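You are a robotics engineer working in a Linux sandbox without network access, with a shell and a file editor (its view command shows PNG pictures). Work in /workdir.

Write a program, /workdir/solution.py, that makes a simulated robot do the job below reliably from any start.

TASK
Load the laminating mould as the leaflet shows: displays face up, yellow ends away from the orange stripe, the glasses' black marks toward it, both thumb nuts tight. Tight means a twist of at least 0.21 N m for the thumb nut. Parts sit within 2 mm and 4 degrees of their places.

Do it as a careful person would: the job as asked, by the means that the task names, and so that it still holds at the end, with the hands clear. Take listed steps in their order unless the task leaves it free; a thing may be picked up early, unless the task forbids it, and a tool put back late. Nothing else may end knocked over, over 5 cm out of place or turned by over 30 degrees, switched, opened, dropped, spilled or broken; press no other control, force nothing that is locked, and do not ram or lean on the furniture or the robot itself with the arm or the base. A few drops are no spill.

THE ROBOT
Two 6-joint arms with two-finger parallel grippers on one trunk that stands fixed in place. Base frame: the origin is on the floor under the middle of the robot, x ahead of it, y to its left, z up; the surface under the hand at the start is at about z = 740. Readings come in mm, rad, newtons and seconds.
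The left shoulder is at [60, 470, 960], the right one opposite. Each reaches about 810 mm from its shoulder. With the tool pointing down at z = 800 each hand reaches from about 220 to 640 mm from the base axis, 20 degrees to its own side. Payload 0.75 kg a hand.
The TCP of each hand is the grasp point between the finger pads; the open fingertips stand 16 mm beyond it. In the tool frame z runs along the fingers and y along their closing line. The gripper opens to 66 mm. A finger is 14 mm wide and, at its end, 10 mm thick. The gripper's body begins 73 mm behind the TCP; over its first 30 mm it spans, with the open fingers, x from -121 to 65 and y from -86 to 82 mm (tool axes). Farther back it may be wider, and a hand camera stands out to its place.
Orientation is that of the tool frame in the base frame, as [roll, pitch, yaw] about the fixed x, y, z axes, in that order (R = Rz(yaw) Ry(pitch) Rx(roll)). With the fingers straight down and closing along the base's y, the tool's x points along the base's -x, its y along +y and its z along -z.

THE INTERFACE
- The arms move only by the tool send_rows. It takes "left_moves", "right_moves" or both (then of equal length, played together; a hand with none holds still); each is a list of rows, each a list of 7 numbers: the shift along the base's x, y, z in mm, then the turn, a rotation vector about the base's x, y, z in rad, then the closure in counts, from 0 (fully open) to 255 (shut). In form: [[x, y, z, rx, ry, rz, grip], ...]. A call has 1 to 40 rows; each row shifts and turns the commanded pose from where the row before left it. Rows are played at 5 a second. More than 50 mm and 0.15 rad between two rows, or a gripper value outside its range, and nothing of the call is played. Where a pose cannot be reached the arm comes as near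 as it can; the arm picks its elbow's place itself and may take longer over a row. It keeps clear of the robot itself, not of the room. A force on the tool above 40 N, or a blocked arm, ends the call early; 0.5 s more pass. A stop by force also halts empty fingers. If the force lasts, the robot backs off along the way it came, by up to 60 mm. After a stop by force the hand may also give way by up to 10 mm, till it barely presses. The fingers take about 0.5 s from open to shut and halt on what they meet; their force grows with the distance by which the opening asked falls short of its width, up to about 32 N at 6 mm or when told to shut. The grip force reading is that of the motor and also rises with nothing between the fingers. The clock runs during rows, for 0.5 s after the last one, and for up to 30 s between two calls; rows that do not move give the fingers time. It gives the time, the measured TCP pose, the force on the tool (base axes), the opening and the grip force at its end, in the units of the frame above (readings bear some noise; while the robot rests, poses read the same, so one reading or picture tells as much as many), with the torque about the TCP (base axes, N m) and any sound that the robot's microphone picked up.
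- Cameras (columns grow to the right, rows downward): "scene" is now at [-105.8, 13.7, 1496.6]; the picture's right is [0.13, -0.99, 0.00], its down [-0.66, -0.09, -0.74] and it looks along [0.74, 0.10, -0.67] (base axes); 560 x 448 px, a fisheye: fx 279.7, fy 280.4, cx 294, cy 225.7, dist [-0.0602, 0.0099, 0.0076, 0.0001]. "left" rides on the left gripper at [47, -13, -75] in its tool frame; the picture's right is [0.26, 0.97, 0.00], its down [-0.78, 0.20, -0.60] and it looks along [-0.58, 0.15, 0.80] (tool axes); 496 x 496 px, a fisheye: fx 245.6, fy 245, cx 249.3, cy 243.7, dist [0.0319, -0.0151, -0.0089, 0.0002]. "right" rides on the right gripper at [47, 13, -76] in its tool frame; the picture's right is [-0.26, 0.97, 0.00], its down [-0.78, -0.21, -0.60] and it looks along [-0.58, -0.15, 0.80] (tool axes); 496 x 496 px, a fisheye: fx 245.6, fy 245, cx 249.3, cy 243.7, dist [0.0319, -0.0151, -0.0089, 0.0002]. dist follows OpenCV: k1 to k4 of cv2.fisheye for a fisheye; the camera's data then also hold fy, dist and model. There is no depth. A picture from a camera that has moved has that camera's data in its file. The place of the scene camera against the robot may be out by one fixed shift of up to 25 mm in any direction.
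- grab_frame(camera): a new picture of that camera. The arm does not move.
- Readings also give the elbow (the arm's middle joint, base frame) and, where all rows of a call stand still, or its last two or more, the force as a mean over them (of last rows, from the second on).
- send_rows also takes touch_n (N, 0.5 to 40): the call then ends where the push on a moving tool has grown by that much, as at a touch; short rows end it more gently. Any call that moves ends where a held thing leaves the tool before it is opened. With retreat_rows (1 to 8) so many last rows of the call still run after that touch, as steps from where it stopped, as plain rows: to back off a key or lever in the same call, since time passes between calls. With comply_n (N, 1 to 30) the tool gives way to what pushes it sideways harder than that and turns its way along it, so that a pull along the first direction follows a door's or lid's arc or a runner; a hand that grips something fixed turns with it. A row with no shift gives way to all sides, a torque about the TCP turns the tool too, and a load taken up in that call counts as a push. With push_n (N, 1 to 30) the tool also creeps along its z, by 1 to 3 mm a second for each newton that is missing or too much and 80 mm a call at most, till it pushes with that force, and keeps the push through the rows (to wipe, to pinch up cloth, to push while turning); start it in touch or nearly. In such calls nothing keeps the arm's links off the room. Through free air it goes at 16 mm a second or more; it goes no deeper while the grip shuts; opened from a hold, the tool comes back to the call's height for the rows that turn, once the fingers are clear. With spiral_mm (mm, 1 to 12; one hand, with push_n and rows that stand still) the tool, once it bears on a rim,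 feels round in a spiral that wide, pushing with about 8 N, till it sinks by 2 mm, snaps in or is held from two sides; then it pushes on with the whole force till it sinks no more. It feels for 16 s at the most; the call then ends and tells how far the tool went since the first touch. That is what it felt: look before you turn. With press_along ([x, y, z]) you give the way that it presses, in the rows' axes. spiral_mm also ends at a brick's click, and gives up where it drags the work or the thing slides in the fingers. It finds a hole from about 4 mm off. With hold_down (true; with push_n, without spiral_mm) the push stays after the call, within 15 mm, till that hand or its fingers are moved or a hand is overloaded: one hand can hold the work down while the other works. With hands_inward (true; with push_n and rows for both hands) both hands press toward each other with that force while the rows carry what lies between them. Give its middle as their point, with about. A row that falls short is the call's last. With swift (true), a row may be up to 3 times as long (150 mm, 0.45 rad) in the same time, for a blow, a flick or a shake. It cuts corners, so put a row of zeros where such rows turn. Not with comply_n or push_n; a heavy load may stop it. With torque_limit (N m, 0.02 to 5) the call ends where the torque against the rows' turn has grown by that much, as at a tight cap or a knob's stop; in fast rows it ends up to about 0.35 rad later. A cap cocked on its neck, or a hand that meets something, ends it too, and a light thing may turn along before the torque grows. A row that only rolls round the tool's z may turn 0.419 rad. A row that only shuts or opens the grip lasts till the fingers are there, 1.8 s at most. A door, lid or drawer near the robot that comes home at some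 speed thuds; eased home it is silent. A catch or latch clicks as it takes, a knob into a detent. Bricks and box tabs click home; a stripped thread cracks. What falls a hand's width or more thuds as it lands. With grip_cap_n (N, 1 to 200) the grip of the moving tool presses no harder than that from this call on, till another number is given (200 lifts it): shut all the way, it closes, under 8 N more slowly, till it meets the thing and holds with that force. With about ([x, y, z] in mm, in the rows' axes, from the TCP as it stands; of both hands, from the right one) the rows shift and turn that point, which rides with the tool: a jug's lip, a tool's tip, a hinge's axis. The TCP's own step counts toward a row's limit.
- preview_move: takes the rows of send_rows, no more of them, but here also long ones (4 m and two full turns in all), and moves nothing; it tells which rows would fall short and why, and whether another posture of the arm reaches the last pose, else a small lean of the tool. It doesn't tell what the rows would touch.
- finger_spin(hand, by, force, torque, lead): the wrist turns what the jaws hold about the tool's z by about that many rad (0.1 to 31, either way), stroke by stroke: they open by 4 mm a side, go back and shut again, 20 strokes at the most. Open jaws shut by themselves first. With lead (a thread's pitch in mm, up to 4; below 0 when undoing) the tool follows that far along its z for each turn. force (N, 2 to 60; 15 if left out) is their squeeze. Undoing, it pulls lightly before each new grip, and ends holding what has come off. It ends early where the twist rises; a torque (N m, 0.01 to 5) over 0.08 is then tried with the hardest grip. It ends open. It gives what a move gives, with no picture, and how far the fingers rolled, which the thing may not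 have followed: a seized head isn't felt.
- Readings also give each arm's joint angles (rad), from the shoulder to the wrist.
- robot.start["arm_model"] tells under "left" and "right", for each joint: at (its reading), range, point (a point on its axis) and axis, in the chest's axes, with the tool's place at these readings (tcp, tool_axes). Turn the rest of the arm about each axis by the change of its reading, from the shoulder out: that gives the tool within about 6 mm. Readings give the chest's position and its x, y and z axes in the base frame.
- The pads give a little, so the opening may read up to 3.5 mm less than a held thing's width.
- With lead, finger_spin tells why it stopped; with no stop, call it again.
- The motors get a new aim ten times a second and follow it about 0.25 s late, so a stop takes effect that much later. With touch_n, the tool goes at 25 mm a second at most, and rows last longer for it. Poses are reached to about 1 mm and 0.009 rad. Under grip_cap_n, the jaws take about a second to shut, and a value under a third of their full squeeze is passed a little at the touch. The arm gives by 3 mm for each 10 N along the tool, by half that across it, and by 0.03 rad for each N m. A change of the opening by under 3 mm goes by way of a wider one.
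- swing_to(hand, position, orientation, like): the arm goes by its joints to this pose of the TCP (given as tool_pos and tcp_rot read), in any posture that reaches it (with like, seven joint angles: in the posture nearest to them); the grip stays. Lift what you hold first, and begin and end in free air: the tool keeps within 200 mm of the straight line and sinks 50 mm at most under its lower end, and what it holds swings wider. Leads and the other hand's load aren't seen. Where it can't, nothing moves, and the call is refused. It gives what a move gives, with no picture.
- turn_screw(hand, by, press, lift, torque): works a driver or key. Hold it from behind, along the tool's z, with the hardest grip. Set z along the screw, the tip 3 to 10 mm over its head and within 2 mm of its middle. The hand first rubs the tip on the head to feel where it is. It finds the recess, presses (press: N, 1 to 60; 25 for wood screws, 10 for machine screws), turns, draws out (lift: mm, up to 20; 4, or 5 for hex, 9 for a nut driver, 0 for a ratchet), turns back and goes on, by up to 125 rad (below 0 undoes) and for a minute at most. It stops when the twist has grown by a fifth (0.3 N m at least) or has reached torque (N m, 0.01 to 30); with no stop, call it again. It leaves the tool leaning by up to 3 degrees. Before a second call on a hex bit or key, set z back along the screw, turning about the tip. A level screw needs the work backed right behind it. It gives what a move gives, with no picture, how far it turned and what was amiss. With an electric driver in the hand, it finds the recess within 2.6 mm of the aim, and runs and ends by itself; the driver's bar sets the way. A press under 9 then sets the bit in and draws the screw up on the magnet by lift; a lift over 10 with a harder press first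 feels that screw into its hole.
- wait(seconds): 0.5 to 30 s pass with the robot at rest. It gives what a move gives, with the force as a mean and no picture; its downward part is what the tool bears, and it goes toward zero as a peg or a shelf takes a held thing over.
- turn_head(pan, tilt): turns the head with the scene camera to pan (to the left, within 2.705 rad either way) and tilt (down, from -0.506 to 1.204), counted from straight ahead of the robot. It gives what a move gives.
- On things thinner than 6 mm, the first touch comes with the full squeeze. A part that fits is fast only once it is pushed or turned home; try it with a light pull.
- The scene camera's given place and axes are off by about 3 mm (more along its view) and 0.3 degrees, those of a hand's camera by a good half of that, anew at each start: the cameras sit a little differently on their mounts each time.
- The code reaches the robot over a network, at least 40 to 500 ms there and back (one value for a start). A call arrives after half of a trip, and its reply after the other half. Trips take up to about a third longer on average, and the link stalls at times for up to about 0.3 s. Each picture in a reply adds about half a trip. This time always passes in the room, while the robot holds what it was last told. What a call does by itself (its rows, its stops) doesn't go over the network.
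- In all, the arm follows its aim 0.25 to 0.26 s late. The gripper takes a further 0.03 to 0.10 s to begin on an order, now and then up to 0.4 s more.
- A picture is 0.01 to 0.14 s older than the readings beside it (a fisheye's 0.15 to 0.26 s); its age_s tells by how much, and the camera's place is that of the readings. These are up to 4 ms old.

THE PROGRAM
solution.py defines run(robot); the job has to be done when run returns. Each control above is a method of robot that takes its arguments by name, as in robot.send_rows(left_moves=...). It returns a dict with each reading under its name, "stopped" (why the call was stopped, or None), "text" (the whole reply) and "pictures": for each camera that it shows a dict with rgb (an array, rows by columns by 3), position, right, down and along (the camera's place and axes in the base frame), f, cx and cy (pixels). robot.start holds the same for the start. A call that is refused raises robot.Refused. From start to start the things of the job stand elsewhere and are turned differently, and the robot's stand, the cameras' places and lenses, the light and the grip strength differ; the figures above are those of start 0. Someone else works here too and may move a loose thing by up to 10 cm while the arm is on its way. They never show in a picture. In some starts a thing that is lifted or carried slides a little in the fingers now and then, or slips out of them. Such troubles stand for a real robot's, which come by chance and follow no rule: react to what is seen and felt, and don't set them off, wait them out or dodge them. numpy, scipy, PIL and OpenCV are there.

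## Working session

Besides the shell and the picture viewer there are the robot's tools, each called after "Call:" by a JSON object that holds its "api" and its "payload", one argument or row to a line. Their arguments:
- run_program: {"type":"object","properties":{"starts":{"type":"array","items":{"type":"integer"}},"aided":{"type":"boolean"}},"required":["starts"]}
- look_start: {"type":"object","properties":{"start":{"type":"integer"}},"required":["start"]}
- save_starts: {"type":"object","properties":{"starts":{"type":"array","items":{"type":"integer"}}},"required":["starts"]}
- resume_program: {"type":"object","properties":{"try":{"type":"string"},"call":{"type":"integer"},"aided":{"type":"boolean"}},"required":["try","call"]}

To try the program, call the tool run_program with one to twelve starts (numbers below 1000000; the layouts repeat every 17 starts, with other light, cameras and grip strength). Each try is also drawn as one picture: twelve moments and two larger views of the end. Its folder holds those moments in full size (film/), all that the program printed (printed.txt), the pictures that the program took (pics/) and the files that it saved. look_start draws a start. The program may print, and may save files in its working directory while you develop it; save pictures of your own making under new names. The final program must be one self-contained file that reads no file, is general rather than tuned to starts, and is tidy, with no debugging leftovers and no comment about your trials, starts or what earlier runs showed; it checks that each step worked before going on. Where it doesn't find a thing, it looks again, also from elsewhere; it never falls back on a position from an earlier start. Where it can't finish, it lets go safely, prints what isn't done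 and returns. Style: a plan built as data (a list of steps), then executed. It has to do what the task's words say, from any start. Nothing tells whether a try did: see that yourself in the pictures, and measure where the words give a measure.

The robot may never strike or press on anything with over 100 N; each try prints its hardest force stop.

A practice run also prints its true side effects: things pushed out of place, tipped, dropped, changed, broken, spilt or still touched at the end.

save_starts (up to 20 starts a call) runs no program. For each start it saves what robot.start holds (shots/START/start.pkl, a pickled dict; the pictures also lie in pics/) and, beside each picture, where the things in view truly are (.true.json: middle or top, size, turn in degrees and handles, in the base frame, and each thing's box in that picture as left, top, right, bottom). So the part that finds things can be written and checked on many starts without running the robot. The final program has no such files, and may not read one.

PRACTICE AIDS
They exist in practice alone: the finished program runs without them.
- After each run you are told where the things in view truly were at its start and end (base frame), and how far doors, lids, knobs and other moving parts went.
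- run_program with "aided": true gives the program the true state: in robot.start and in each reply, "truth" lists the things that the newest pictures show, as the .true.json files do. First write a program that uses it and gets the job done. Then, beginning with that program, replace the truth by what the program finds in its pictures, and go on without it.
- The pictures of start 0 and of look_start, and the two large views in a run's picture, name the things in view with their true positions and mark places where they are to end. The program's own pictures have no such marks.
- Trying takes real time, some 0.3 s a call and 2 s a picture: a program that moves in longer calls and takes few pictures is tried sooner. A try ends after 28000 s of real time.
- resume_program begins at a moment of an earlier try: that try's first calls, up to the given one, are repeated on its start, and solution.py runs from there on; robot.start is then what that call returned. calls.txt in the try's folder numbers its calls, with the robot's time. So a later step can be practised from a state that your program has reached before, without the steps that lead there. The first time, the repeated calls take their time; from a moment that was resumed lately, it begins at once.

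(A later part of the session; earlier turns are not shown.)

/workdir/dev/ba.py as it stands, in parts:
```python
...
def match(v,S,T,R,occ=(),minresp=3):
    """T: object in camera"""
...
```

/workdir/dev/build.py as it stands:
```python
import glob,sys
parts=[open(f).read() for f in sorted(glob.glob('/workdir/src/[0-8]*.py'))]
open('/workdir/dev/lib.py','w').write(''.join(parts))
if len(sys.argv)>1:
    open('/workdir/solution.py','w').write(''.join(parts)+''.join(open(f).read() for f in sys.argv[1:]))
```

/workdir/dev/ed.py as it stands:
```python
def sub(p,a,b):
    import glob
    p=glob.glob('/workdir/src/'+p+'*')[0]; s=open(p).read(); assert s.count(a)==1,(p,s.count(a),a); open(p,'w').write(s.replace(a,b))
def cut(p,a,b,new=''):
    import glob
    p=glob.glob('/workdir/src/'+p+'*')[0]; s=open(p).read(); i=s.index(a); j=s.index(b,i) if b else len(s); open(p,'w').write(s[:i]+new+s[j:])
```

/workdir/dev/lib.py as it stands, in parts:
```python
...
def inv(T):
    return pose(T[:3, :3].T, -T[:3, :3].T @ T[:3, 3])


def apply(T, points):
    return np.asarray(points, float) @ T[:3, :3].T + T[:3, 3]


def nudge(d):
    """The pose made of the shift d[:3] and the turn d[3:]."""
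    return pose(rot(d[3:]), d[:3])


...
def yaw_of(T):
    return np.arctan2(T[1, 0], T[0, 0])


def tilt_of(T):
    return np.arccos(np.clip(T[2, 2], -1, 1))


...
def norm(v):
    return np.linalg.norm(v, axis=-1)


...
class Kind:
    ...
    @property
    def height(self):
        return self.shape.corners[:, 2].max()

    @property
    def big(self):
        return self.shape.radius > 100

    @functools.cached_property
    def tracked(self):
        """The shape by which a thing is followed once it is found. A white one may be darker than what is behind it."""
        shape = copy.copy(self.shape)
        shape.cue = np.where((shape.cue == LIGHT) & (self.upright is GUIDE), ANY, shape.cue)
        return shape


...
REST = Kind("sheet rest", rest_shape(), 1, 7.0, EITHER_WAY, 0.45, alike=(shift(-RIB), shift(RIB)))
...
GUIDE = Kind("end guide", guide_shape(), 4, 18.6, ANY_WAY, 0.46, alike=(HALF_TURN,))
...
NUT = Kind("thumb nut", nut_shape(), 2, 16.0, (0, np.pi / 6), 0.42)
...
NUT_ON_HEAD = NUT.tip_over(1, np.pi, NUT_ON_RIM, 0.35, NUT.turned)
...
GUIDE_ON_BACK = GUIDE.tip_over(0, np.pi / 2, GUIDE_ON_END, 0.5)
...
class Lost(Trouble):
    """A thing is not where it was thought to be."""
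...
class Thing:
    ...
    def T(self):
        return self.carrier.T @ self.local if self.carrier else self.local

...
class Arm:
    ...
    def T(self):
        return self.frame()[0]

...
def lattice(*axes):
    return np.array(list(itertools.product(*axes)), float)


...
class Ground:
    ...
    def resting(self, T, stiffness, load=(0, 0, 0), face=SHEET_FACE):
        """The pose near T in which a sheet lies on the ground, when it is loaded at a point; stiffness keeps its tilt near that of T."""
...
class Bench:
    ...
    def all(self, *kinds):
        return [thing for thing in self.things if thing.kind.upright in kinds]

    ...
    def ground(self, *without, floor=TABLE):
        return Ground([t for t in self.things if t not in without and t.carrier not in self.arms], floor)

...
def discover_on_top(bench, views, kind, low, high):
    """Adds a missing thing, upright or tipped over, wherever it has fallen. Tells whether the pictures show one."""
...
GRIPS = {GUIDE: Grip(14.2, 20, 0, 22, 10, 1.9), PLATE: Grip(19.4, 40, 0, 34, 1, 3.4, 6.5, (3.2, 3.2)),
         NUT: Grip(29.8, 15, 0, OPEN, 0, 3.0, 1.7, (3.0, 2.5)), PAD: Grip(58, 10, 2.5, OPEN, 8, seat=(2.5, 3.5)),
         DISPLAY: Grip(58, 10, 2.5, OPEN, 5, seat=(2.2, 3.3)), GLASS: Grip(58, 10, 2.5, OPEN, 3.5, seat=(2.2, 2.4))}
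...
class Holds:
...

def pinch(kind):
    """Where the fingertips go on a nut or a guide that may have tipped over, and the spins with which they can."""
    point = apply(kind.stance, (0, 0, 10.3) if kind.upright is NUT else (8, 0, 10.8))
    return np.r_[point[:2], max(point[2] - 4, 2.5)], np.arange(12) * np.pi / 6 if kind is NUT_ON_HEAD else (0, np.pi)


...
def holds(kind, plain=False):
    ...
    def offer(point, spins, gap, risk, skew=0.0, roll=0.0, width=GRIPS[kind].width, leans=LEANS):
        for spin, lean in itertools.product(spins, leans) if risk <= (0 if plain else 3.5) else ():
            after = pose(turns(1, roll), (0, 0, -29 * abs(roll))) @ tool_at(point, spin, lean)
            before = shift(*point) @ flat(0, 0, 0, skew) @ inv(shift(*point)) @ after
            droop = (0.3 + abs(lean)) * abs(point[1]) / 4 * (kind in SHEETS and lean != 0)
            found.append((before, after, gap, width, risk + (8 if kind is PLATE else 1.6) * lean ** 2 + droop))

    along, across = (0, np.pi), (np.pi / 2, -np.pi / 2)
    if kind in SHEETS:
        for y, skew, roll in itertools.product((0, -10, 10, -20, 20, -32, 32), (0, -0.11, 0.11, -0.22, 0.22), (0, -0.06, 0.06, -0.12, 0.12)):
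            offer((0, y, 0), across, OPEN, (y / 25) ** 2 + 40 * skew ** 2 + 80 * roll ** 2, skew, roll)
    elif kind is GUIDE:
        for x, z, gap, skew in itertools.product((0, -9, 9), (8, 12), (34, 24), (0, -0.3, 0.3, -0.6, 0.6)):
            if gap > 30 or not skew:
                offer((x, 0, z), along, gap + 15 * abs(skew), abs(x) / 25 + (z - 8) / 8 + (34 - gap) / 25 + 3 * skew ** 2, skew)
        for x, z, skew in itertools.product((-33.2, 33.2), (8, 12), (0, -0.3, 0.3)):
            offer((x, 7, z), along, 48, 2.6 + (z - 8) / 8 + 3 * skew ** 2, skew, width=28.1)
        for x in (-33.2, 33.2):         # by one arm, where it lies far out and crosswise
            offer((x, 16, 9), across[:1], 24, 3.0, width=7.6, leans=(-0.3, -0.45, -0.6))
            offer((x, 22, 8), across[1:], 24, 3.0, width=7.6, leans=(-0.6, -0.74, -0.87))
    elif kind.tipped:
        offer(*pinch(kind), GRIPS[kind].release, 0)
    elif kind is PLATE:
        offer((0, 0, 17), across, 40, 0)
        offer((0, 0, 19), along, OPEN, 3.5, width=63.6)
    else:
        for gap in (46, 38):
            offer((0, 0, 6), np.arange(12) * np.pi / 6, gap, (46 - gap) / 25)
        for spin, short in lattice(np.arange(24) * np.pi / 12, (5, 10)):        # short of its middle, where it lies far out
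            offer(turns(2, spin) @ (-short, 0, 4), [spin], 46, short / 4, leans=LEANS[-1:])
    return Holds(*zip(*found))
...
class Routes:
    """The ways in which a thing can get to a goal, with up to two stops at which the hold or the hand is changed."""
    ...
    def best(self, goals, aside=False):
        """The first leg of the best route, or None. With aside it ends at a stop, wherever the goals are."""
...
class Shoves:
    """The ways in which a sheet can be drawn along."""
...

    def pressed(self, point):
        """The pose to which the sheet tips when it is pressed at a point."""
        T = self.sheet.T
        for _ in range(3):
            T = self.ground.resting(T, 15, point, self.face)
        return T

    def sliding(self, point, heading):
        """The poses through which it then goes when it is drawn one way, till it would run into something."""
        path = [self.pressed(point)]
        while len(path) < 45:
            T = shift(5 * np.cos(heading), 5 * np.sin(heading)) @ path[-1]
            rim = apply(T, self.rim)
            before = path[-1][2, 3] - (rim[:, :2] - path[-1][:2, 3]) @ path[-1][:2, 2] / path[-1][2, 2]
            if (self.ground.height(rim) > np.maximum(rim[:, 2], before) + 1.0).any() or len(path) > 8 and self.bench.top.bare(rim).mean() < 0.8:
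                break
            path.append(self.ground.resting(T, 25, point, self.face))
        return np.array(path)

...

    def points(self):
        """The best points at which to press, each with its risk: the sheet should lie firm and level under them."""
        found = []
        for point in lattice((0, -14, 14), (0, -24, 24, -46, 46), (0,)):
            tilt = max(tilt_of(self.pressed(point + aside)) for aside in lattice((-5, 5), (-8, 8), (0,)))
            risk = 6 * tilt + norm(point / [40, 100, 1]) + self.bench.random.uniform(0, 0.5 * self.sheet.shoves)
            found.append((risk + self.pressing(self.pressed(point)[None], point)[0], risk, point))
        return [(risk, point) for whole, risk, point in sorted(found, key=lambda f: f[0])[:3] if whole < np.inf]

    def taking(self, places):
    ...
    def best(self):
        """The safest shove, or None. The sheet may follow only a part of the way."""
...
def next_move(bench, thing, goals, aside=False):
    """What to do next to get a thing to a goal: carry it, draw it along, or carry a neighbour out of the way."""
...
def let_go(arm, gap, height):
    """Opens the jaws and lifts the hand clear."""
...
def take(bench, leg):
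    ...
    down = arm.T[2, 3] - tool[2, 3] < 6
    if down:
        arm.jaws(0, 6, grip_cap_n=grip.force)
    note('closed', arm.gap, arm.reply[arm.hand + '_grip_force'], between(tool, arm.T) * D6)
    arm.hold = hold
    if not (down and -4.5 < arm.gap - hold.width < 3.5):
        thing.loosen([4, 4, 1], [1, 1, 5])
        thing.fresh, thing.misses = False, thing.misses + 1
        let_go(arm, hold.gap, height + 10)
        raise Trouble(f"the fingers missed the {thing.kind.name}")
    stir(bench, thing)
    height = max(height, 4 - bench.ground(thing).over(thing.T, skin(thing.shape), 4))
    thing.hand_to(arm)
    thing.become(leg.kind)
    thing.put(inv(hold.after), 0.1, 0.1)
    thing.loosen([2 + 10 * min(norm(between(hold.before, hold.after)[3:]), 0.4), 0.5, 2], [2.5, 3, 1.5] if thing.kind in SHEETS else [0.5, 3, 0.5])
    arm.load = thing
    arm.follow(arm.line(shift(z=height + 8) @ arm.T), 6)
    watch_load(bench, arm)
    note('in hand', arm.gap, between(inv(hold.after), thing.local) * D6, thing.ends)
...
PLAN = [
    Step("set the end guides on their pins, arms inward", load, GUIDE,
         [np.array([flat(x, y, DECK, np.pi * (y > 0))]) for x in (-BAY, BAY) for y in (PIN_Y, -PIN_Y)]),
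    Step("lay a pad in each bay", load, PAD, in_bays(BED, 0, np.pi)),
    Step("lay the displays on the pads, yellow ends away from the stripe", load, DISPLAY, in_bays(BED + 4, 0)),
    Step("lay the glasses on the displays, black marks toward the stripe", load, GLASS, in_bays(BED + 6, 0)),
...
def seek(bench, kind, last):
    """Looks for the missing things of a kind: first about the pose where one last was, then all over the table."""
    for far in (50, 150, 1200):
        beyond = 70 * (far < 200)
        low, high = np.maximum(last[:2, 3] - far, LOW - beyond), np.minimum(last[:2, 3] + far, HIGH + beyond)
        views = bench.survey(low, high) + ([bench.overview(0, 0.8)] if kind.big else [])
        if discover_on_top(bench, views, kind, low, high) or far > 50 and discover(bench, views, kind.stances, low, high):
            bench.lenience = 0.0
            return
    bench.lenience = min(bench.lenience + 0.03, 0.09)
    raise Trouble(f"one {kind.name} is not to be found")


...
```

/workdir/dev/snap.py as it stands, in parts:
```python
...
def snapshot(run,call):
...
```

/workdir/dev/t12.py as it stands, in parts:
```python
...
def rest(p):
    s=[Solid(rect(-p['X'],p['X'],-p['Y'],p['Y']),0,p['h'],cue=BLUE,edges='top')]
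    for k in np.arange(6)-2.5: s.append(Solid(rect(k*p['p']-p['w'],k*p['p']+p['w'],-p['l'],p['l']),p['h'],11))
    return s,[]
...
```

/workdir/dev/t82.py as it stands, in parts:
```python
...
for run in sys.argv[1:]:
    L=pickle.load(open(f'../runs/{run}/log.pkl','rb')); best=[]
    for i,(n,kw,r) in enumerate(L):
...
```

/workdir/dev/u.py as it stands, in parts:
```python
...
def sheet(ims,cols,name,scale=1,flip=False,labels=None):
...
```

View /workdir/pics/a.png

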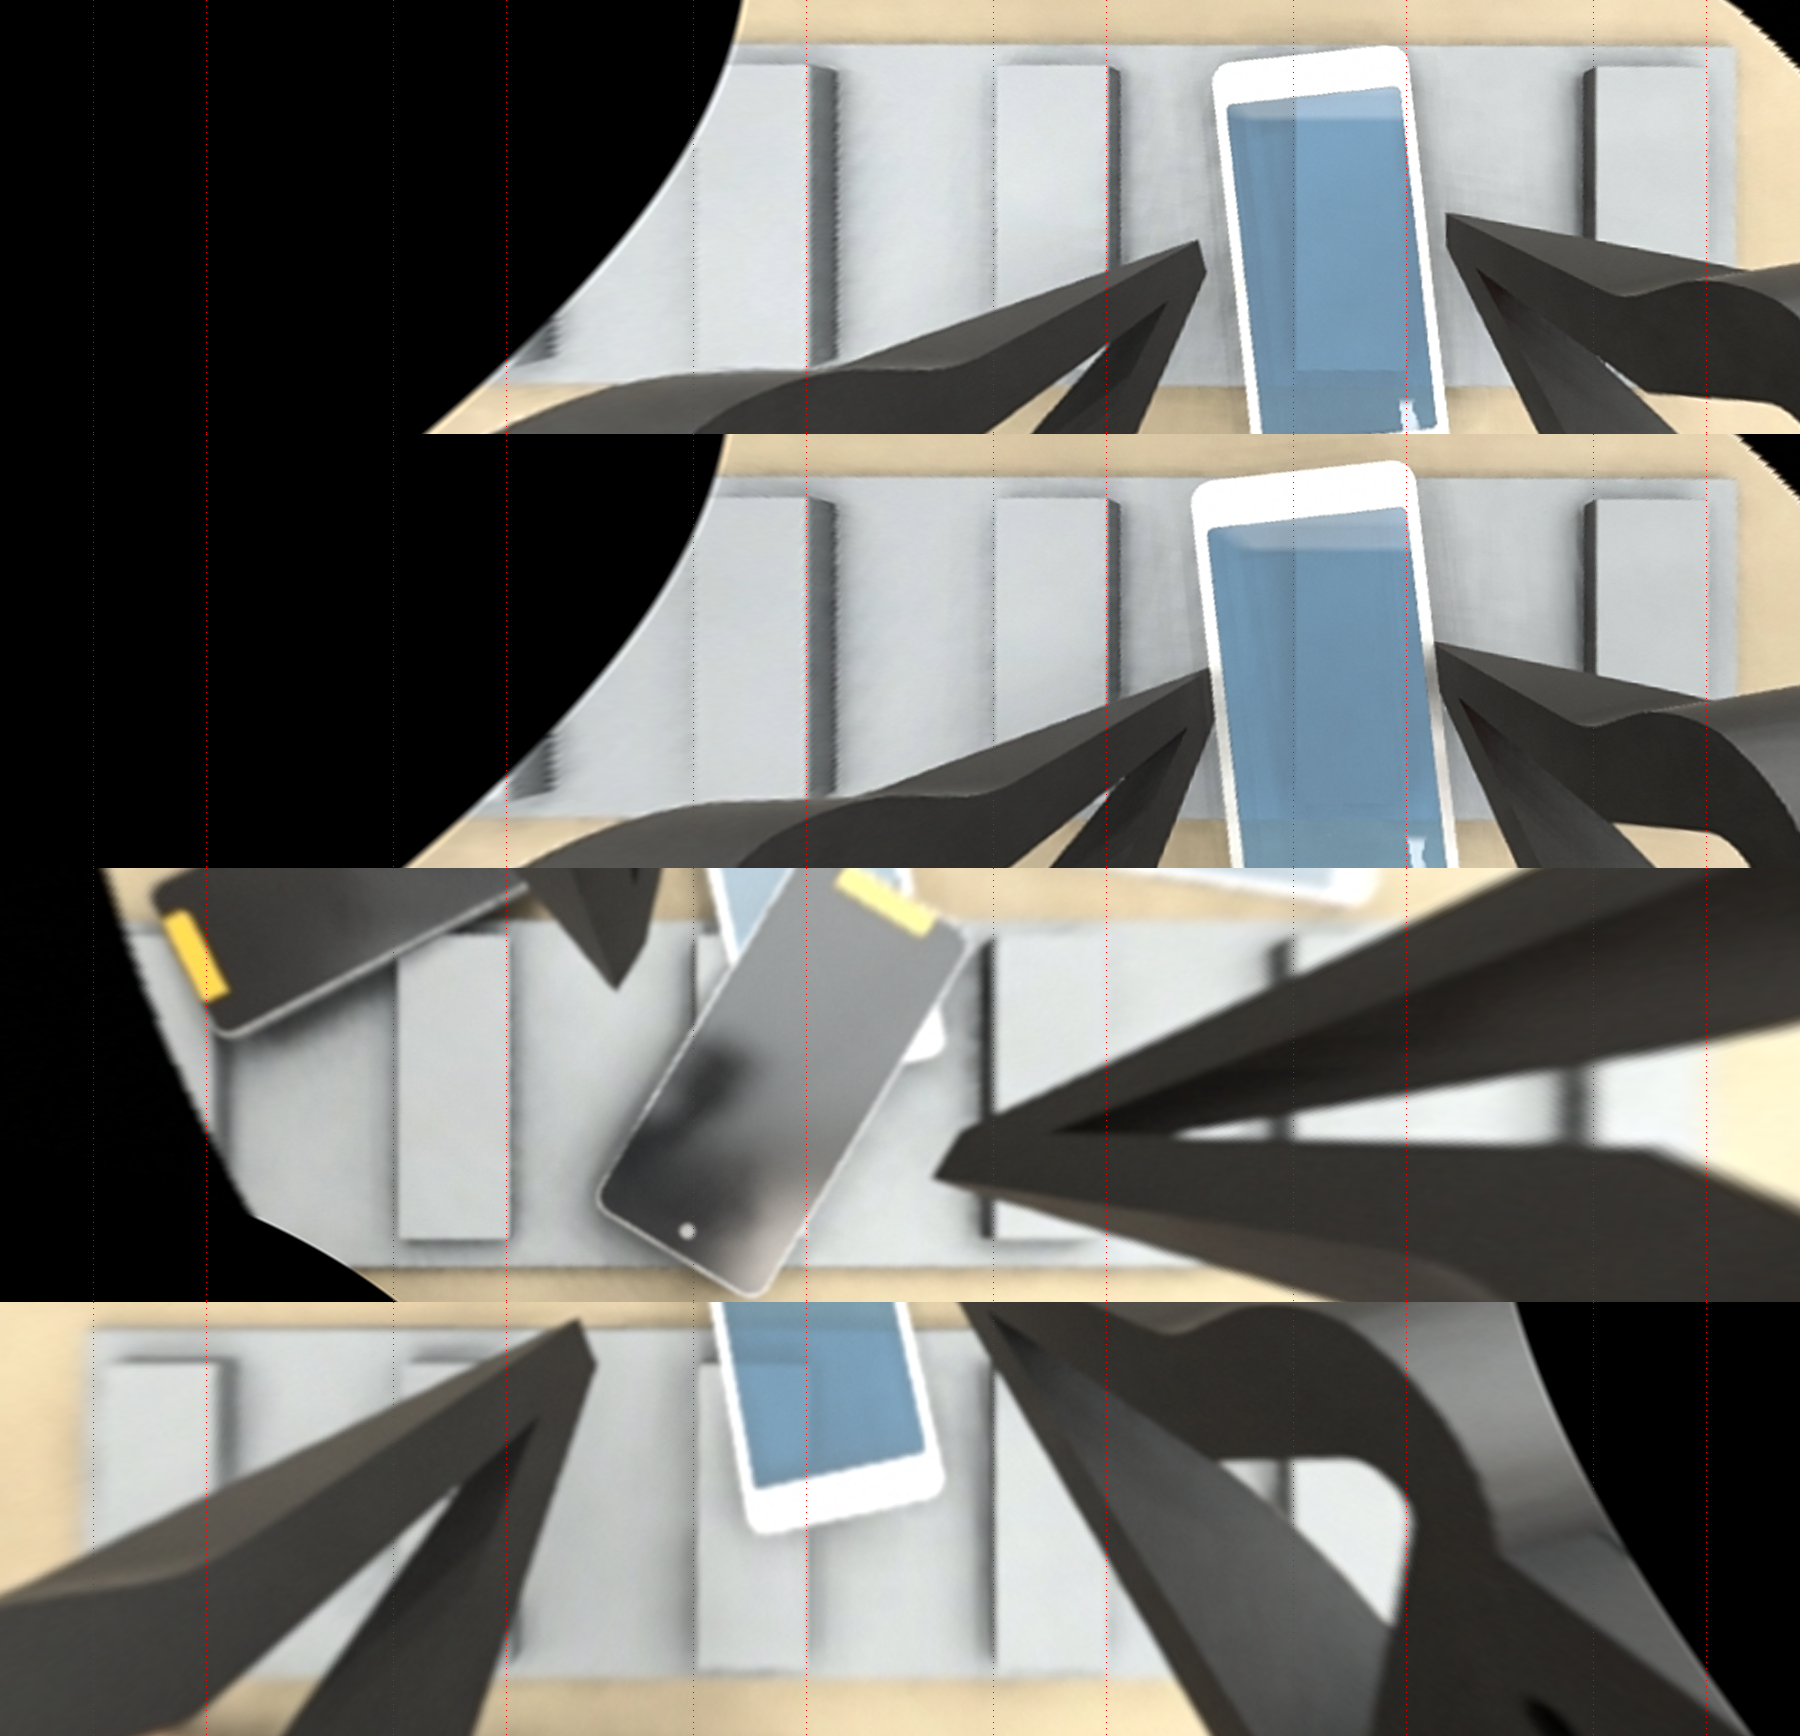

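```bash
cd /workdir/dev; export OMP_NUM_THREADS=1 OPENBLAS_NUM_THREADS=1; ls ../cache | grep -E "s_03|031" | tr '\n' ' '; ls ../cache/s_031_start93_289.pkl || python snap.py 031_93 289; cat > t84.py <<'EOF'
from snap import *
import lib,time
from lib import *
lib.note=lambda *a:None
rng=np.random.default_rng(int(sys.argv[3]) if len(sys.argv)>3 else 0)
for k in range(10):
    b=snapshot(sys.argv[1],int(sys.argv[2])); th,place=b.task; rest=b.all(REST)[0]
    def goals(other):
        places=[place] if other is th else next(s.places for s in PLAN if s.kind is other.kind.upright)
        return b.mould.T@np.concatenate(places)
    if k: th.local=th.local@nudge(rng.normal(size=6)*[1.2,1.2,0.7,0.01,0.02,0.01])
    D=inv(rest.T)@th.T
    t=time.time(); leg=Routes(b,th).best(goals(th)); sh=Shoves(b,th).best(); m=next_move(b,th,goals)
    print(D[:3,3].round(1),'yaw %.1f tilt %.1f'%(np.degrees(yaw_of(D)),np.degrees(tilt_of(D))),'take',leg and ('%.1f y%.0f'%(leg.hold.risk,leg.hold.before[1,3])),'shove',sh and ('%.1f'%sh.risk,sh.tools[0][:2,3].round(),sh.to[:3,3].round()),'->',type(m).__name__,m and m.thing is th,'%.1fs'%(time.time()-t),flush=True)
EOF
python t84.py 031_93 289
```

```text
src_031 saved 289
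[-97.8 192.8  30.5] yaw -177.0 tilt 0.5 take 0.5 y0 shove None -> Leg True 3.8s
[-98. 193.  31.] yaw -176.8 tilt 0.9 take 0.5 y0 shove None -> Leg True 3.1s
[-99.3 191.6  30. ] yaw -177.0 tilt 0.7 take 2.4 y-10 shove None -> Leg True 3.1s
[-95.1 193.2  29.6] yaw -177.2 tilt 0.6 take 1.3 y-10 shove None -> Leg True 3.3s
[-98.3 191.6  30.4] yaw -176.9 tilt 1.5 take 1.4 y10 shove None -> Leg True 3.2s
[-98.9 192.7  30. ] yaw -176.9 tilt 0.5 take 2.2 y-10 shove None -> Leg True 3.3s
[-96.6 193.1  30.4] yaw -176.8 tilt 0.9 take 0.5 y0 shove None -> Leg True 3.3s
[-97.1 193.   31.1] yaw -176.2 tilt 2.0 take 0.7 y10 shove None -> Leg True 3.0s
[-99.4 191.8  30.7] yaw -175.9 tilt 1.7 take 0.2 y0 shove None -> Leg True 3.2s
[-99.9 191.1  30.8] yaw -176.7 tilt 0.2 take 0.4 y0 shove None -> Leg True 3.3sls: cannot access '../cache/s_031_start93_289.pkl': No such file or directory
```

```bash
cd /workdir/dev; W=150 ./n.sh 031_start93 255 300 | grep -v "^ *[0-9]* *settled" | head -40; cat n.sh
```

```text
[255] down 5.00 [ 0.81 -0.02  5.25  0.03  0.21  0.06] [0.0, 0.9, 1.9]
[256] closed 57.60 7.70 [ 0.42 -0.29  6.25  0.    0.26  0.06]
[258] in hand 57.60 [ 0.11 -0.76  6.47 -0.19 -0.    0.03] 6.36
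[258] MOVE dis(361,-90,47.6)RH 0.0/0.0 p0,0,0 =(359,-41,28)
[262] settled 0.77
[264] lowered 6.75 [ 0.27  1.22 -0.57  0.08 -0.09  0.09] 1.32 -0.44 [-0.5, -1.2, 2.8]
[267] seat display [ 0.53 -0.06  0.83  1.1   0.2   0.14] [0.69 2.11]
[267] MOVE gla(516,174,12.1)L 0.1/0.4 l0.15 p0,6,1 =(359,-41,30)
[270] MOVE gla(516,173,11.5)L* 0.1/0.4 l0.15 p0,6,1 =(359,-41,30)
[273] settled 1.19
[274] down 5.00 [-0.46 -0.72  1.58  0.06 -0.06 -0.12] [-9.3, 6.9, 4.8]
[275] closed 57.50 7.70 [-0.77 -2.79  2.34  0.44 -0.06  0.25]
[277] in hand 57.50 [-0.29  1.22  2.34  0.07 -0.26  0.41] 4.98
[277] MOVE gla(516,171,27.4)LH 0.0/0.3 l0.15 p0,5,1 =(359,-41,30)
[282] settled 1.22
[284] lowered 3.50 [ 0.05  0.78  1.11  0.28 -0.3  -0.12] 0.85 1.53 [0.2, 0.4, 1.6]
[287] seat glass [ 0.53  1.61  0.36  0.51 -0.04  0.07] [1.75 0.93]
[289] seat glass [ 0.74  0.51 -0.2   0.39  0.07  0.11] [1.03 0.25]
[289] MOVE gla(540,59,11.4)L 1.7/3.9 l-0.45 p0,-6,3 >(362,-89,30)
[291] MOVE gla(540,59,11.4)L* 1.8/3.9 l-0.45 p0,-6,3 >(362,-89,30)
[293] settled 1.29
[294] down 2.85 [-2.13 -1.    0.43  0.3  -0.34 -0.13] [-5.1, 4.6, 3.8]
[295] closed 57.30 7.90 [-4.42 -1.73  0.9   0.48 -0.56 -0.35]
[297] in hand 57.60 [ -0.25   2.63  -1.19 -15.45  -0.38  -0.15] 5.97
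[297] MOVE gla(541,56,23.3)LH 0.0/4.3 l-0.18 p0,-9,1 >(537,186,10)
[300] settled 1.52
#!/bin/bash
# n.sh run from to [all]
awk -F'[][]' -v a=${2:-67} -v b=${3:-99999} '$2>=a && $2<=b' /workdir/runs/$1/notes.txt | if [ -z "$4" ]; then grep -v "best \|stack \|  fit .*\] $\|  lay"; else grep -v "best \|stack "; fi | cut -c1-${W:-260}
```

```bash
cd /workdir/dev; export OMP_NUM_THREADS=1 OPENBLAS_NUM_THREADS=1; python snap.py 031_93 291; python t84.py 031_93 291
```

```text
saved 291
[ 1.9 12.9 11.5] yaw 2.7 tilt 0.3 take 1.7 y1 shove ('2.0', array([-1., -2.]), array([39., 10., -1.])) -> Leg True 12.0s
[ 2.1 12.8 11.9] yaw 2.9 tilt 0.9 take 1.7 y1 shove ('2.1', array([-1., -2.]), array([50., 32., -2.])) -> Leg True 12.0s
[ 3.4 14.1 11. ] yaw 2.8 tilt 1.3 take 3.5 y-2 shove ('2.0', array([-1., -2.]), array([50., 33., -1.])) -> Shove True 19.2s
[-0.9 12.5 10.6] yaw 2.6 tilt 1.1 take 4.4 y1 shove ('2.1', array([-1., -2.]), array([40.,  0., -0.])) -> Shove True 20.1s
[ 2.4 14.2 11.4] yaw 2.9 tilt 1.2 take 2.6 y1 shove ('2.0', array([-1., -1.]), array([50., 32., -2.])) -> Shove True 19.1s
[ 3.  13.1 11. ] yaw 2.9 tilt 1.1 take 3.3 y1 shove ('2.0', array([-1., -2.]), array([50., 32., -1.])) -> Shove True 18.9s
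[ 0.7 12.6 11.4] yaw 2.9 tilt 0.2 take 1.7 y1 shove ('2.1', array([-1., -1.]), array([40., -2., -0.])) -> Leg True 11.3s
[ 1.1 12.7 12. ] yaw 3.6 tilt 1.9 take 2.3 y1 shove ('2.0', array([-0., -1.]), array([39., 10., -2.])) -> Leg True 11.0s
[ 3.5 13.9 11.7] yaw 3.8 tilt 1.4 take 2.2 y-2 shove ('2.0', array([-1., -2.]), array([51., 32.,  0.])) -> Leg True 11.3s
[ 4.  14.6 11.8] yaw 3.1 tilt 0.9 take 1.5 y-2 shove ('2.0', array([-1., -2.]), array([51., 32., -1.])) -> Leg True 12.4s
```

```bash
cd /workdir/dev; export OMP_NUM_THREADS=1 OPENBLAS_NUM_THREADS=1; cp lib.py lib_old.py; cat > p.py <<'EOF'
from ed import *
cut('74','    def pressed(self, point):','    def sliding','''    def pressed(self, point, width=1.0):
        """The pose to which the sheet tips when it is pressed at a point."""
        T = self.sheet.T
        for _ in range(3):
            T = self.ground.resting(T, 15, point, self.face * [width, 1, 1])
        return T

''')
cut('74','    def points(self):','            found.append((risk + self.pressing','''    def points(self):
        """The best points at which to press, each with its risk: the sheet should lie firm and level under them,
        and not hang by its very rim, or it may be forced down between two ribs."""
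        found = []
        for point in lattice((0, -14, 14), (0, -24, 24, -46, 46), (0,)):
            tilt = max(tilt_of(self.pressed(point + aside)) for aside in lattice((-5, 5), (-8, 8), (0,)))
            sink = apply(self.pressed(point), point)[2] - apply(self.pressed(point, 0.85), point)[2]
            risk = 6 * tilt + 0.8 * max(sink - 1.5, 0) + norm(point / [40, 100, 1]) + self.bench.random.uniform(0, 0.5 * self.sheet.shoves)
''')
sub('70',"(0, -10, 10, -20, 20, -32, 32), (0, -0.11","(0, -10, 10, -20, 20, -32, 32, -44, 44), (0, -0.11")
EOF
python p.py; python build.py; python t84.py 031_93 291; grep -H "pressed" ../runs/03[01]_*/notes.txt | cut -d: -f1,2 | awk '{print $1}' | sed 's/..\/runs\///; s/\/notes.txt//' | tr '\n' ' '
```

```text
[ 1.9 12.9 11.5] yaw 2.7 tilt 0.3 take 1.7 y1 shove ('2.7', array([ 14., -23.]), array([50., 33., -1.])) -> Leg True 11.5s
[ 2.1 12.8 11.9] yaw 2.9 tilt 0.9 take 1.7 y1 shove ('2.9', array([ 15., -23.]), array([50., 32., -2.])) -> Leg True 11.1s
[ 3.4 14.1 11. ] yaw 2.8 tilt 1.3 take 3.5 y-2 shove ('2.3', array([14., -2.]), array([50., 33., -1.])) -> Shove True 19.5s
[-0.9 12.5 10.6] yaw 2.6 tilt 1.1 take 4.4 y1 shove ('3.7', array([13., 43.]), array([-30.,  -0.,   6.])) -> Shove True 14.8s
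[ 2.4 14.2 11.4] yaw 2.9 tilt 1.2 take 2.6 y1 shove ('2.5', array([14., -2.]), array([50., 32., -2.])) -> Shove True 18.7s
[ 3.  13.1 11. ] yaw 2.9 tilt 1.1 take 3.3 y1 shove ('2.3', array([14., -2.]), array([50., 32., -1.])) -> Shove True 22.1s
[ 0.7 12.6 11.4] yaw 2.9 tilt 0.2 take 1.7 y1 shove ('3.3', array([ 14., -23.]), array([42., 27., -0.])) -> Leg True 12.2s
[ 1.1 12.7 12. ] yaw 3.6 tilt 1.9 take 2.3 y1 shove ('2.6', array([ 15., -23.]), array([58., 14., -2.])) -> Leg True 10.8s
[ 3.5 13.9 11.7] yaw 3.8 tilt 1.4 take 2.2 y-2 shove ('2.3', array([13., -2.]), array([51., 32.,  0.])) -> Leg True 11.9s
[ 4.  14.6 11.8] yaw 3.1 tilt 0.9 take 1.5 y-2 shove ('2.3', array([14., -2.]), array([51., 32., -1.])) -> Leg True 11.8s
030_start83:[194] 030_start83:[244] 030_start83:[261] 030_start83:[314] 030_start84:[209] 030_start84:[229] 030_start85:[230] 030_start85:[298] 030_start87:[182] 030_start87:[232] 030_start89:[246] 030_start89:[259] 030_start89:[287] 030_start89:[307] 030_start89:[322] 030_start89:[372] 030_start89:[383] 030_start89:[395] 030_start89:[414] 030_start90:[268] 030_start90:[332] 030_start90:[377] 030_start91:[210] 030_start91:[244] 030_start91:[293] 030_start91:[306] 030_start92:[161] 030_start92:[256] 030_start92:[292] 030_start92:[303] 031_start100:[194] 031_start100:[244] 031_start100:[341] 031_start101:[227] 031_start102:[234] 031_start102:[374] 031_start104:[176] 031_start104:[229] 031_start104:[271] 031_start93:[209] 031_start94:[204] 031_start94:[260] 031_start95:[225] 031_start95:[240] 031_start95:[288] 031_start95:[350] 031_start96:[178] 031_start96:[244] 031_start96:[301] 031_start97:[202] 031_start97:[276] 031_start97:[328] 031_start97:[339] 031_start98:[212] 031_start99:[186] 031_start99:[260] 031_start99:[280] 031_start99:[307] 031_start99:[318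] 
```

```bash
cd /workdir/dev; export OMP_NUM_THREADS=1 OPENBLAS_NUM_THREADS=1; cat > sc.py <<'EOF'
import re,sys
for run in sys.argv[1:]:
    last=None; out=[]
    for l in open(f'../runs/{run}/notes.txt'):
        m=re.match(r'\[(\d+)\] (\S+)',l)
        if not m: continue
        if m[2]=='MOVE': last=int(m[1])
        if m[2]=='pressed': out.append(last)
    print(run,','.join(map(str,out)))
EOF
python sc.py 031_start95 031_start96 031_start97 031_start99 031_start104 031_start100 031_start102 031_start94 > shoves.txt; cat shoves.txt; (cat shoves.txt | xargs -P2 -L1 python snap.py > snap.log 2>&1 &) ; cat > p.py <<'EOF'
from ed import *
sub('74',"sink = apply(self.pressed(point), point)[2] - apply(self.pressed(point, 0.85), point)[2]","sink = apply(self.pressed(point) - self.pressed(point, 0.85), point * [[0], [1]])[:, 2].max()")
cut('70','def pinch(kind):','@functools.cache\ndef righting','''def pinch(kind, x=8):
    """Where the fingertips go on a nut or a guide that may have tipped over, and the spins with which they can."""
    point = apply(kind.stance, (0, 0, 10.3) if kind.upright is NUT else (x, 0, 10.8))
    return np.r_[point[:2], max(point[2] - 4, 2.5)], np.arange(12) * np.pi / 6 if kind is NUT_ON_HEAD else (0, np.pi)


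''')
sub('70','''        offer(*pinch(kind), GRIPS[kind].release, 0)
''','''        for x, up, narrower in itertools.product((8, -8, 21, -21) if kind.upright is GUIDE else (0,), (0, 3.5), (0, 9)):
            point, spins = pinch(kind, x)
            offer(point + [0, 0, up], spins, GRIPS[kind].release - narrower, max(abs(x) - 8, 0) / 20 + up / 4 + narrower / 20)
        for x in (-33.2, 33.2) if kind is GUIDE_ON_BACK else ():        # by an arm that stands up, where it lies in a gap
            offer((x, 0, 17), along, 36, 1.5)
            offer((x, 0, 17), across, 24, 1.5, width=7.6)
''')
EOF
python p.py; sed -n 1,60p ../src/10_math.py | grep -A4 "def apply"
```

```text
031_start95 220,234,282,344
031_start96 174,238,297
031_start97 198,270,323,335
031_start99 181,254,275,301,314
031_start104 172,223,265
031_start100 190,240,336
031_start102 229,370
031_start94 199,255
```

```bash
cd /workdir; sed -n 1,112p src/10_math.py | grep -v "^$" | sed -n 18,75p
```

```text
HANDS = ("left", "right")
DOWN = np.diag([-1.0, 1.0, -1.0])
# ---------------------------------------------------------------- rigid motions
def rot(v):
    return cv2.Rodrigues(np.array(v, float))[0]
def rotvec(R):
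    return Rotation.from_matrix(R).as_rotvec()
def pose(R=None, p=(0, 0, 0)):
    T = np.eye(4)
    if R is not None:
        T[:3, :3] = R
    T[:3, 3] = p
    return T
def turns(axis, angles):
    """Rotation matrices about one base axis, for an array of angles."""
    i, j = (axis + 1) % 3, (axis + 2) % 3
    R = np.zeros(np.shape(angles) + (3, 3))
    R[..., axis, axis] = 1
    R[..., i, i] = R[..., j, j] = np.cos(angles)
    R[..., j, i] = np.sin(angles)
    R[..., i, j] = -R[..., j, i]
    return R
def poses(R, p):
    T = np.zeros(np.shape(R)[:-2] + (4, 4))
    T[..., :3, :3], T[..., :3, 3], T[..., 3, 3] = R, p, 1
    return T
def shift(x=0.0, y=0.0, z=0.0):
    return pose(None, (x, y, z))
def flat(x, y, z, yaw=0.0):
    return pose(rot((0, 0, yaw)), (x, y, z))
def inv(T):
    return pose(T[:3, :3].T, -T[:3, :3].T @ T[:3, 3])
def apply(T, points):
    return np.asarray(points, float) @ T[:3, :3].T + T[:3, 3]
def nudge(d):
    """The pose made of the shift d[:3] and the turn d[3:]."""
    return pose(rot(d[3:]), d[:3])
def between(A, B):
    """The d for which A @ nudge(d) is B."""
    D = inv(A) @ B
    return np.r_[D[:3, 3], rotvec(D[:3, :3])]
def adjoint(T):
    """Carries a small nudge of the frame T over to the frame in which T is given."""
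    R = T[:3, :3]
    return np.block([[R, np.cross(T[:3, 3], R.T).T], [np.zeros((3, 3)), R]])
def yaw_of(T):
    return np.arctan2(T[1, 0], T[0, 0])
def tilt_of(T):
    return np.arccos(np.clip(T[2, 2], -1, 1))
def unit(v):
    return v / np.maximum(np.linalg.norm(v, axis=-1, keepdims=True), 1e-9)
def norm(v):
    return np.linalg.norm(v, axis=-1)
def spread(mm, degrees):
    """Covariance of a pose from its standard deviations."""
    return np.diag(np.r_[np.ones(3) * mm, np.radians(np.ones(3) * degrees)] ** 2)
```

```bash
cd /workdir; cat src/37_find.py; sed -n 60,121p src/45_belief.py
```

```text
# ---------------------------------------------------------------- finding shapes anywhere on the table

@functools.cache
def stencil(kind):
    """Samples of the edges that a thing shows from above: places, inward directions and cues."""
    shape = kind.shape
    i = shape.visible(np.array([0, 0, 1e4]))
    rising = np.abs(shape.along[i, 2])
    i = i[rising < 0.75] if kind.tipped else i[(rising < 0.1) & (np.abs(shape.points[i, 2] - kind.level) < 4.5)]
    i = i if kind.big else i[shape.cue[i] != ANY]
    run = np.cumsum(shape.length[i])
    i = i[np.searchsorted(run, (np.arange(90) + 0.5) * run[-1] / 90)]
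    return shape.points[i, :2], np.arctan2(-shape.outward[i, 1], -shape.outward[i, 0]), shape.cue[i]


def candidates(view, kind, low, high, known=(), floor=TABLE):
    """The poses between two corners at which a thing may lie in the picture, each with a score.
    Big things are sought in the head's pictures, small ones in those of the hands."""
    points, inward, cues = stencil(kind)
    floor, cell = floor + 8 * (kind in SHEETS), 3.5 if kind.big else 1.5 if kind.shape.radius < 50 else 2.0
    cells = lattice(np.arange(low[0], high[0] + 19, 20), np.arange(low[1], high[1] + 19, 20), (floor,))
    cells = cells[view.worth(cells) > (0 if kind.big else 0.35)]
    if len(cells) < 2 or kind.big != (view.T[2, 3] > TABLE + 550):
        return []
    low, high = cells.min(0)[:2] - 10, cells.max(0)[:2] + 10
    rim = int(norm(points).max() / cell) + 2
    plan = view.from_above(low - rim * cell, high + rim * cell, floor + kind.level, cell)
    window = low - rim * cell, plan.clear.shape, floor + kind.level, cell
    plan.clear[view.shadows(known, *window)] = 0
    under = view.shadows([thing for thing in known if thing.kind in SHEETS and kind in SHEETS], *window) * np.uint8(70)
    maps = {cue: np.maximum(plan.edge_maps(cue, 0, under.shape[::-1]), under) for cue in set(cues)}
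    height, width = np.array(plan.clear.shape) - 2 * rim
    best, yaws = np.zeros((height, width), np.uint16), np.zeros((height, width))
    for yaw in np.arange(*kind.turned, min(2.4 / rim, 0.17)):
        total = np.zeros_like(best)
        cells = np.rint(points @ turns(2, yaw)[:2, :2].T / cell).astype(int) + rim
        for (x, y), k, cue in zip(cells, np.rint((inward + yaw) * 8 / np.pi).astype(int) % 16, cues):
            total += maps[cue][k, y:y + height, x:x + width]
        yaws[total > best] = yaw
        np.maximum(best, total, out=best)
    rows, columns = np.nonzero((best == cv2.dilate(best, np.ones((7, 7), np.uint8))) & (best > 0.15 * 255 * len(points)))
    found = [(best[r, c] / 255 / len(points), flat(*(low + cell * np.array([c, r])), floor, yaws[r, c])) for r, c in zip(rows, columns)]
    return sorted(found, key=lambda f: -f[0])[:kind.count + 3 + 10 * under.any()]


def marks(view, kind, T, blockers=()):
    """For the end where the pose T has the thing's mark and for the other: from 1 if the mark shows there to -1 if not; 0 if hidden."""
    on, beside, mix = kind.mark
    verdicts = np.zeros(2)
    for i, end in enumerate((T, T @ HALF_TURN)):
        a, b = apply(end, on), apply(end, beside)
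        keep = unhidden(view, a, blockers) & unhidden(view, b, blockers)
        if keep.sum() >= 3:
            near = np.array([view.project(apply(end, on[keep] + [0, y, 0])) for y in (-1.2, 0, 1.2)])
            contrast = np.median((view.sample(near) @ mix).max(0) - view.sample(view.project(b[keep])) @ mix)
            verdicts[i] = np.clip(2 * contrast - 1, -1, 1)
    return verdicts
            for member in self.members:
                member.correct(change[member.slot])
        link = self.cov @ H.T
        self.cov -= link @ np.linalg.solve(np.eye(6) + info @ (cov + noise), info) @ link.T
        self.cov = (self.cov + self.cov.T) / 2

    def measure(self, outer, inner, T, cov):
        """Takes in that one frame stands at T in the other, give or take cov."""
        now, _, prior = self.relative(outer, inner)
        found = now @ nudge(prior @ np.linalg.solve(prior + cov, between(now, T)))
        self.learn(outer, inner, found, np.linalg.inv(cov), 0)


class Thing:
    """A thing on the table. Its pose is kept in the frame of what carries it: the table, the mould or a hand."""

    def __init__(self, belief, kind, T, cov):
        self.belief, self.kind, self.shape = belief, kind, kind.tracked
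        self.carrier, self.local = None, T
        self.under = []         # the sheets that lie on it
        self.ends = 0.0         # how sure it is which end is which
        self.fresh = False      # whether it was seen from close by since it last moved
        self.seat_failed = False    # whether it was seen not to sit right, where it lies now
        self.misses = 0         # how often a hand has failed to take it
        self.shoves = 0         # how often it was drawn along
        self.screwed = 0.0      # how far a nut was turned down its stud (rad)
        self.tight = False
        belief.enrol(self, cov)

    def correct(self, d):
        self.local = self.local @ nudge(d)

    def frame(self):
        return self.belief.step(self.carrier.frame() if self.carrier else self.belief.base(), self.local, self.slot)

    @property
    def T(self):
        return self.carrier.T @ self.local if self.carrier else self.local

    def hand_to(self, carrier):
        self.local, H, _ = self.belief.relative(carrier.frame if carrier else self.belief.base, self.frame)
        self.carrier, cov = carrier, self.belief.cov
        cov[self.slot] = H @ cov
        cov[:, self.slot] = cov @ H.T

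    def become(self, kind):
        self.kind, self.shape = kind, kind.tracked

    def turn(self, by):
        """Takes the thing's frame to be turned by that much against what it was."""
        self.local, A, cov = self.local @ by, adjoint(inv(by)), self.belief.cov
        cov[self.slot] = A @ cov[self.slot]
        cov[:, self.slot] = cov[:, self.slot] @ A.T

    def loosen(self, mm, degrees):
        """Adds doubt along the thing's axes, or along the tool's if a hand holds it."""
        A = adjoint(inv(self.local)) if isinstance(self.carrier, Arm) else np.eye(6)
        self.belief.loosen(self.slot, A @ spread(mm, degrees) @ A.T)

    def put(self, local, mm, degrees):
        self.local = local
        self.belief.reset(self.slot, spread(mm, degrees))
```

```bash
cd /workdir/dev; export OMP_NUM_THREADS=1 OPENBLAS_NUM_THREADS=1; cat > p.py <<'EOF'
from ed import *
sub('74',"point * [[0], [1]])[:, 2].max()","[0 * point, point])[:, 2].max()")
sub('80','''        let_go(arm, hold.gap, height + 10)
''','''        let_go(arm, hold.gap, height + 10)
        if thing.shoves and thing.misses % 3 == 2 and bench.all(REST):      # a shove may have dragged the sheet rest along
            raise Lost(*bench.all(REST))
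''')
sub('85','''        if discover_on_top(bench, views, kind, low, high) or far > 50''','''        if kind is not REST and discover_on_top(bench, views, kind, low, high) or far > 50''')
EOF
python p.py; python build.py; cat snap.log | tr '\n' ' '; grep -n -A8 "class Trouble" ../src/*.py | cut -c1-160 | head -24; cat rec.py | head -30; tail -5 ../runs/032_start109/printed.txt | cut -c1-300
```

```text
../src/45_belief.py:4:class Trouble(Exception):
../src/45_belief.py-5-    """A step did not go as meant."""
../src/45_belief.py-6-
../src/45_belief.py-7-
../src/45_belief.py-8-class Lost(Trouble):
../src/45_belief.py-9-    """A thing is not where it was thought to be."""
../src/45_belief.py-10-
../src/45_belief.py-11-    def __init__(self, thing):
../src/45_belief.py-12-        super().__init__(f"the {thing.kind.name} is not where it should be")

import pickle as _pickle, time as _time, traceback as _tb
D6=np.array([1,1,1,57.3,57.3,57.3])
def describe(m):
    t=m.thing; s=t.kind.name.split()[-1][:3]+'(%d,%d,%.1f)'%tuple(t.T[:3,3]-[0,0,740])+m.arm.hand[0].upper()+('*' if t.fresh else '')+('H' if t.carrier is m.arm else '')
    if isinstance(m,Shove): d=(t.T@m.to); return s+' SHOVE%.1f[%d,%d] l%.2f p%d,%d'%(m.risk,*(d[:2,3]-t.T[:2,3]),np.arcsin((t.T@m.tools[0])[2,0]),*apply(m.tools[0],[0,0,TIP])[:2])
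    H=m.hold.after; lean=np.arcsin(H[2,0]); sk=np.degrees(norm(between(m.hold.before,H)[3:])); p=apply(H,[0,0,TIP])
    return s+' %.1f/%.1f'%(m.hold.risk,m.risk)+(' l%.2f'%lean if abs(lean)>.01 else '')+(' s%d'%sk if sk>1 else '')+(' r%.2f'%H[2,1] if abs(H[2,1])>.01 else '')+' p%d,%d,%d'%tuple(p)+(' >' if not m.final else ' =')+'(%d,%d,%d)'%tuple(m.to[:3,3]-[0,0,740])
class _Rec:
    def __init__(s,robot): s.robot=robot; s.start=robot.start; s.Refused=robot.Refused; s.old=[]; s.resume(); s.log=[('start',{},s.start)]
    done=0; recent=[]
    def flush(s):
        with open('log.stream','ab') as f:
            for e in s.log[s.done:]: _pickle.dump(e,f)
        s.done=len(s.log); s.log[:-1]=[None]*(len(s.log)-1)
    def resume(s):
        if s.start['time']>1:
            run,call=open('/workdir/dev/resume.txt').read().split()
            s.old=_pickle.load(open(f'/workdir/runs/{run}/log.pkl','rb'))[:int(call)+1]; s.start=s.old[0][2]
    def __getattr__(s,name):
        def call(**kw):
            if len(s.log)<len(s.old):
                e=s.old[len(s.log)]; assert e[0]==name and set(e[1])==set(kw),('diverged',len(s.log),name,e[0]); s.log.append(e); return e[2]
            s.flush(); r=getattr(s.robot,name)(**kw); s.log.append((name,kw,r)); s.recent=(s.recent+[r.get('truth') or []]*(name=='grab_frame'))[-4:]
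            if r.get('stopped') or 'out of reach' in r.get('text','') or 'sound' in r.get('text',''): note('!!',name,r.get('stopped'),[l for l in r['text'].split('\n') if 'reach' in l or 'sound' in l])
            return r
        return call
_run=run
_notes=open('notes.txt','w')
REC=None
Stopped: no hand gets at the end guide. Not done: set the end guides on their pins, arms inward; lay a pad in each bay; lay the displays on the pads, yellow ends away from the stripe; lay the glasses on the displays, black marks toward the stripe; set the press plate over the studs; set a thumb nut 
```

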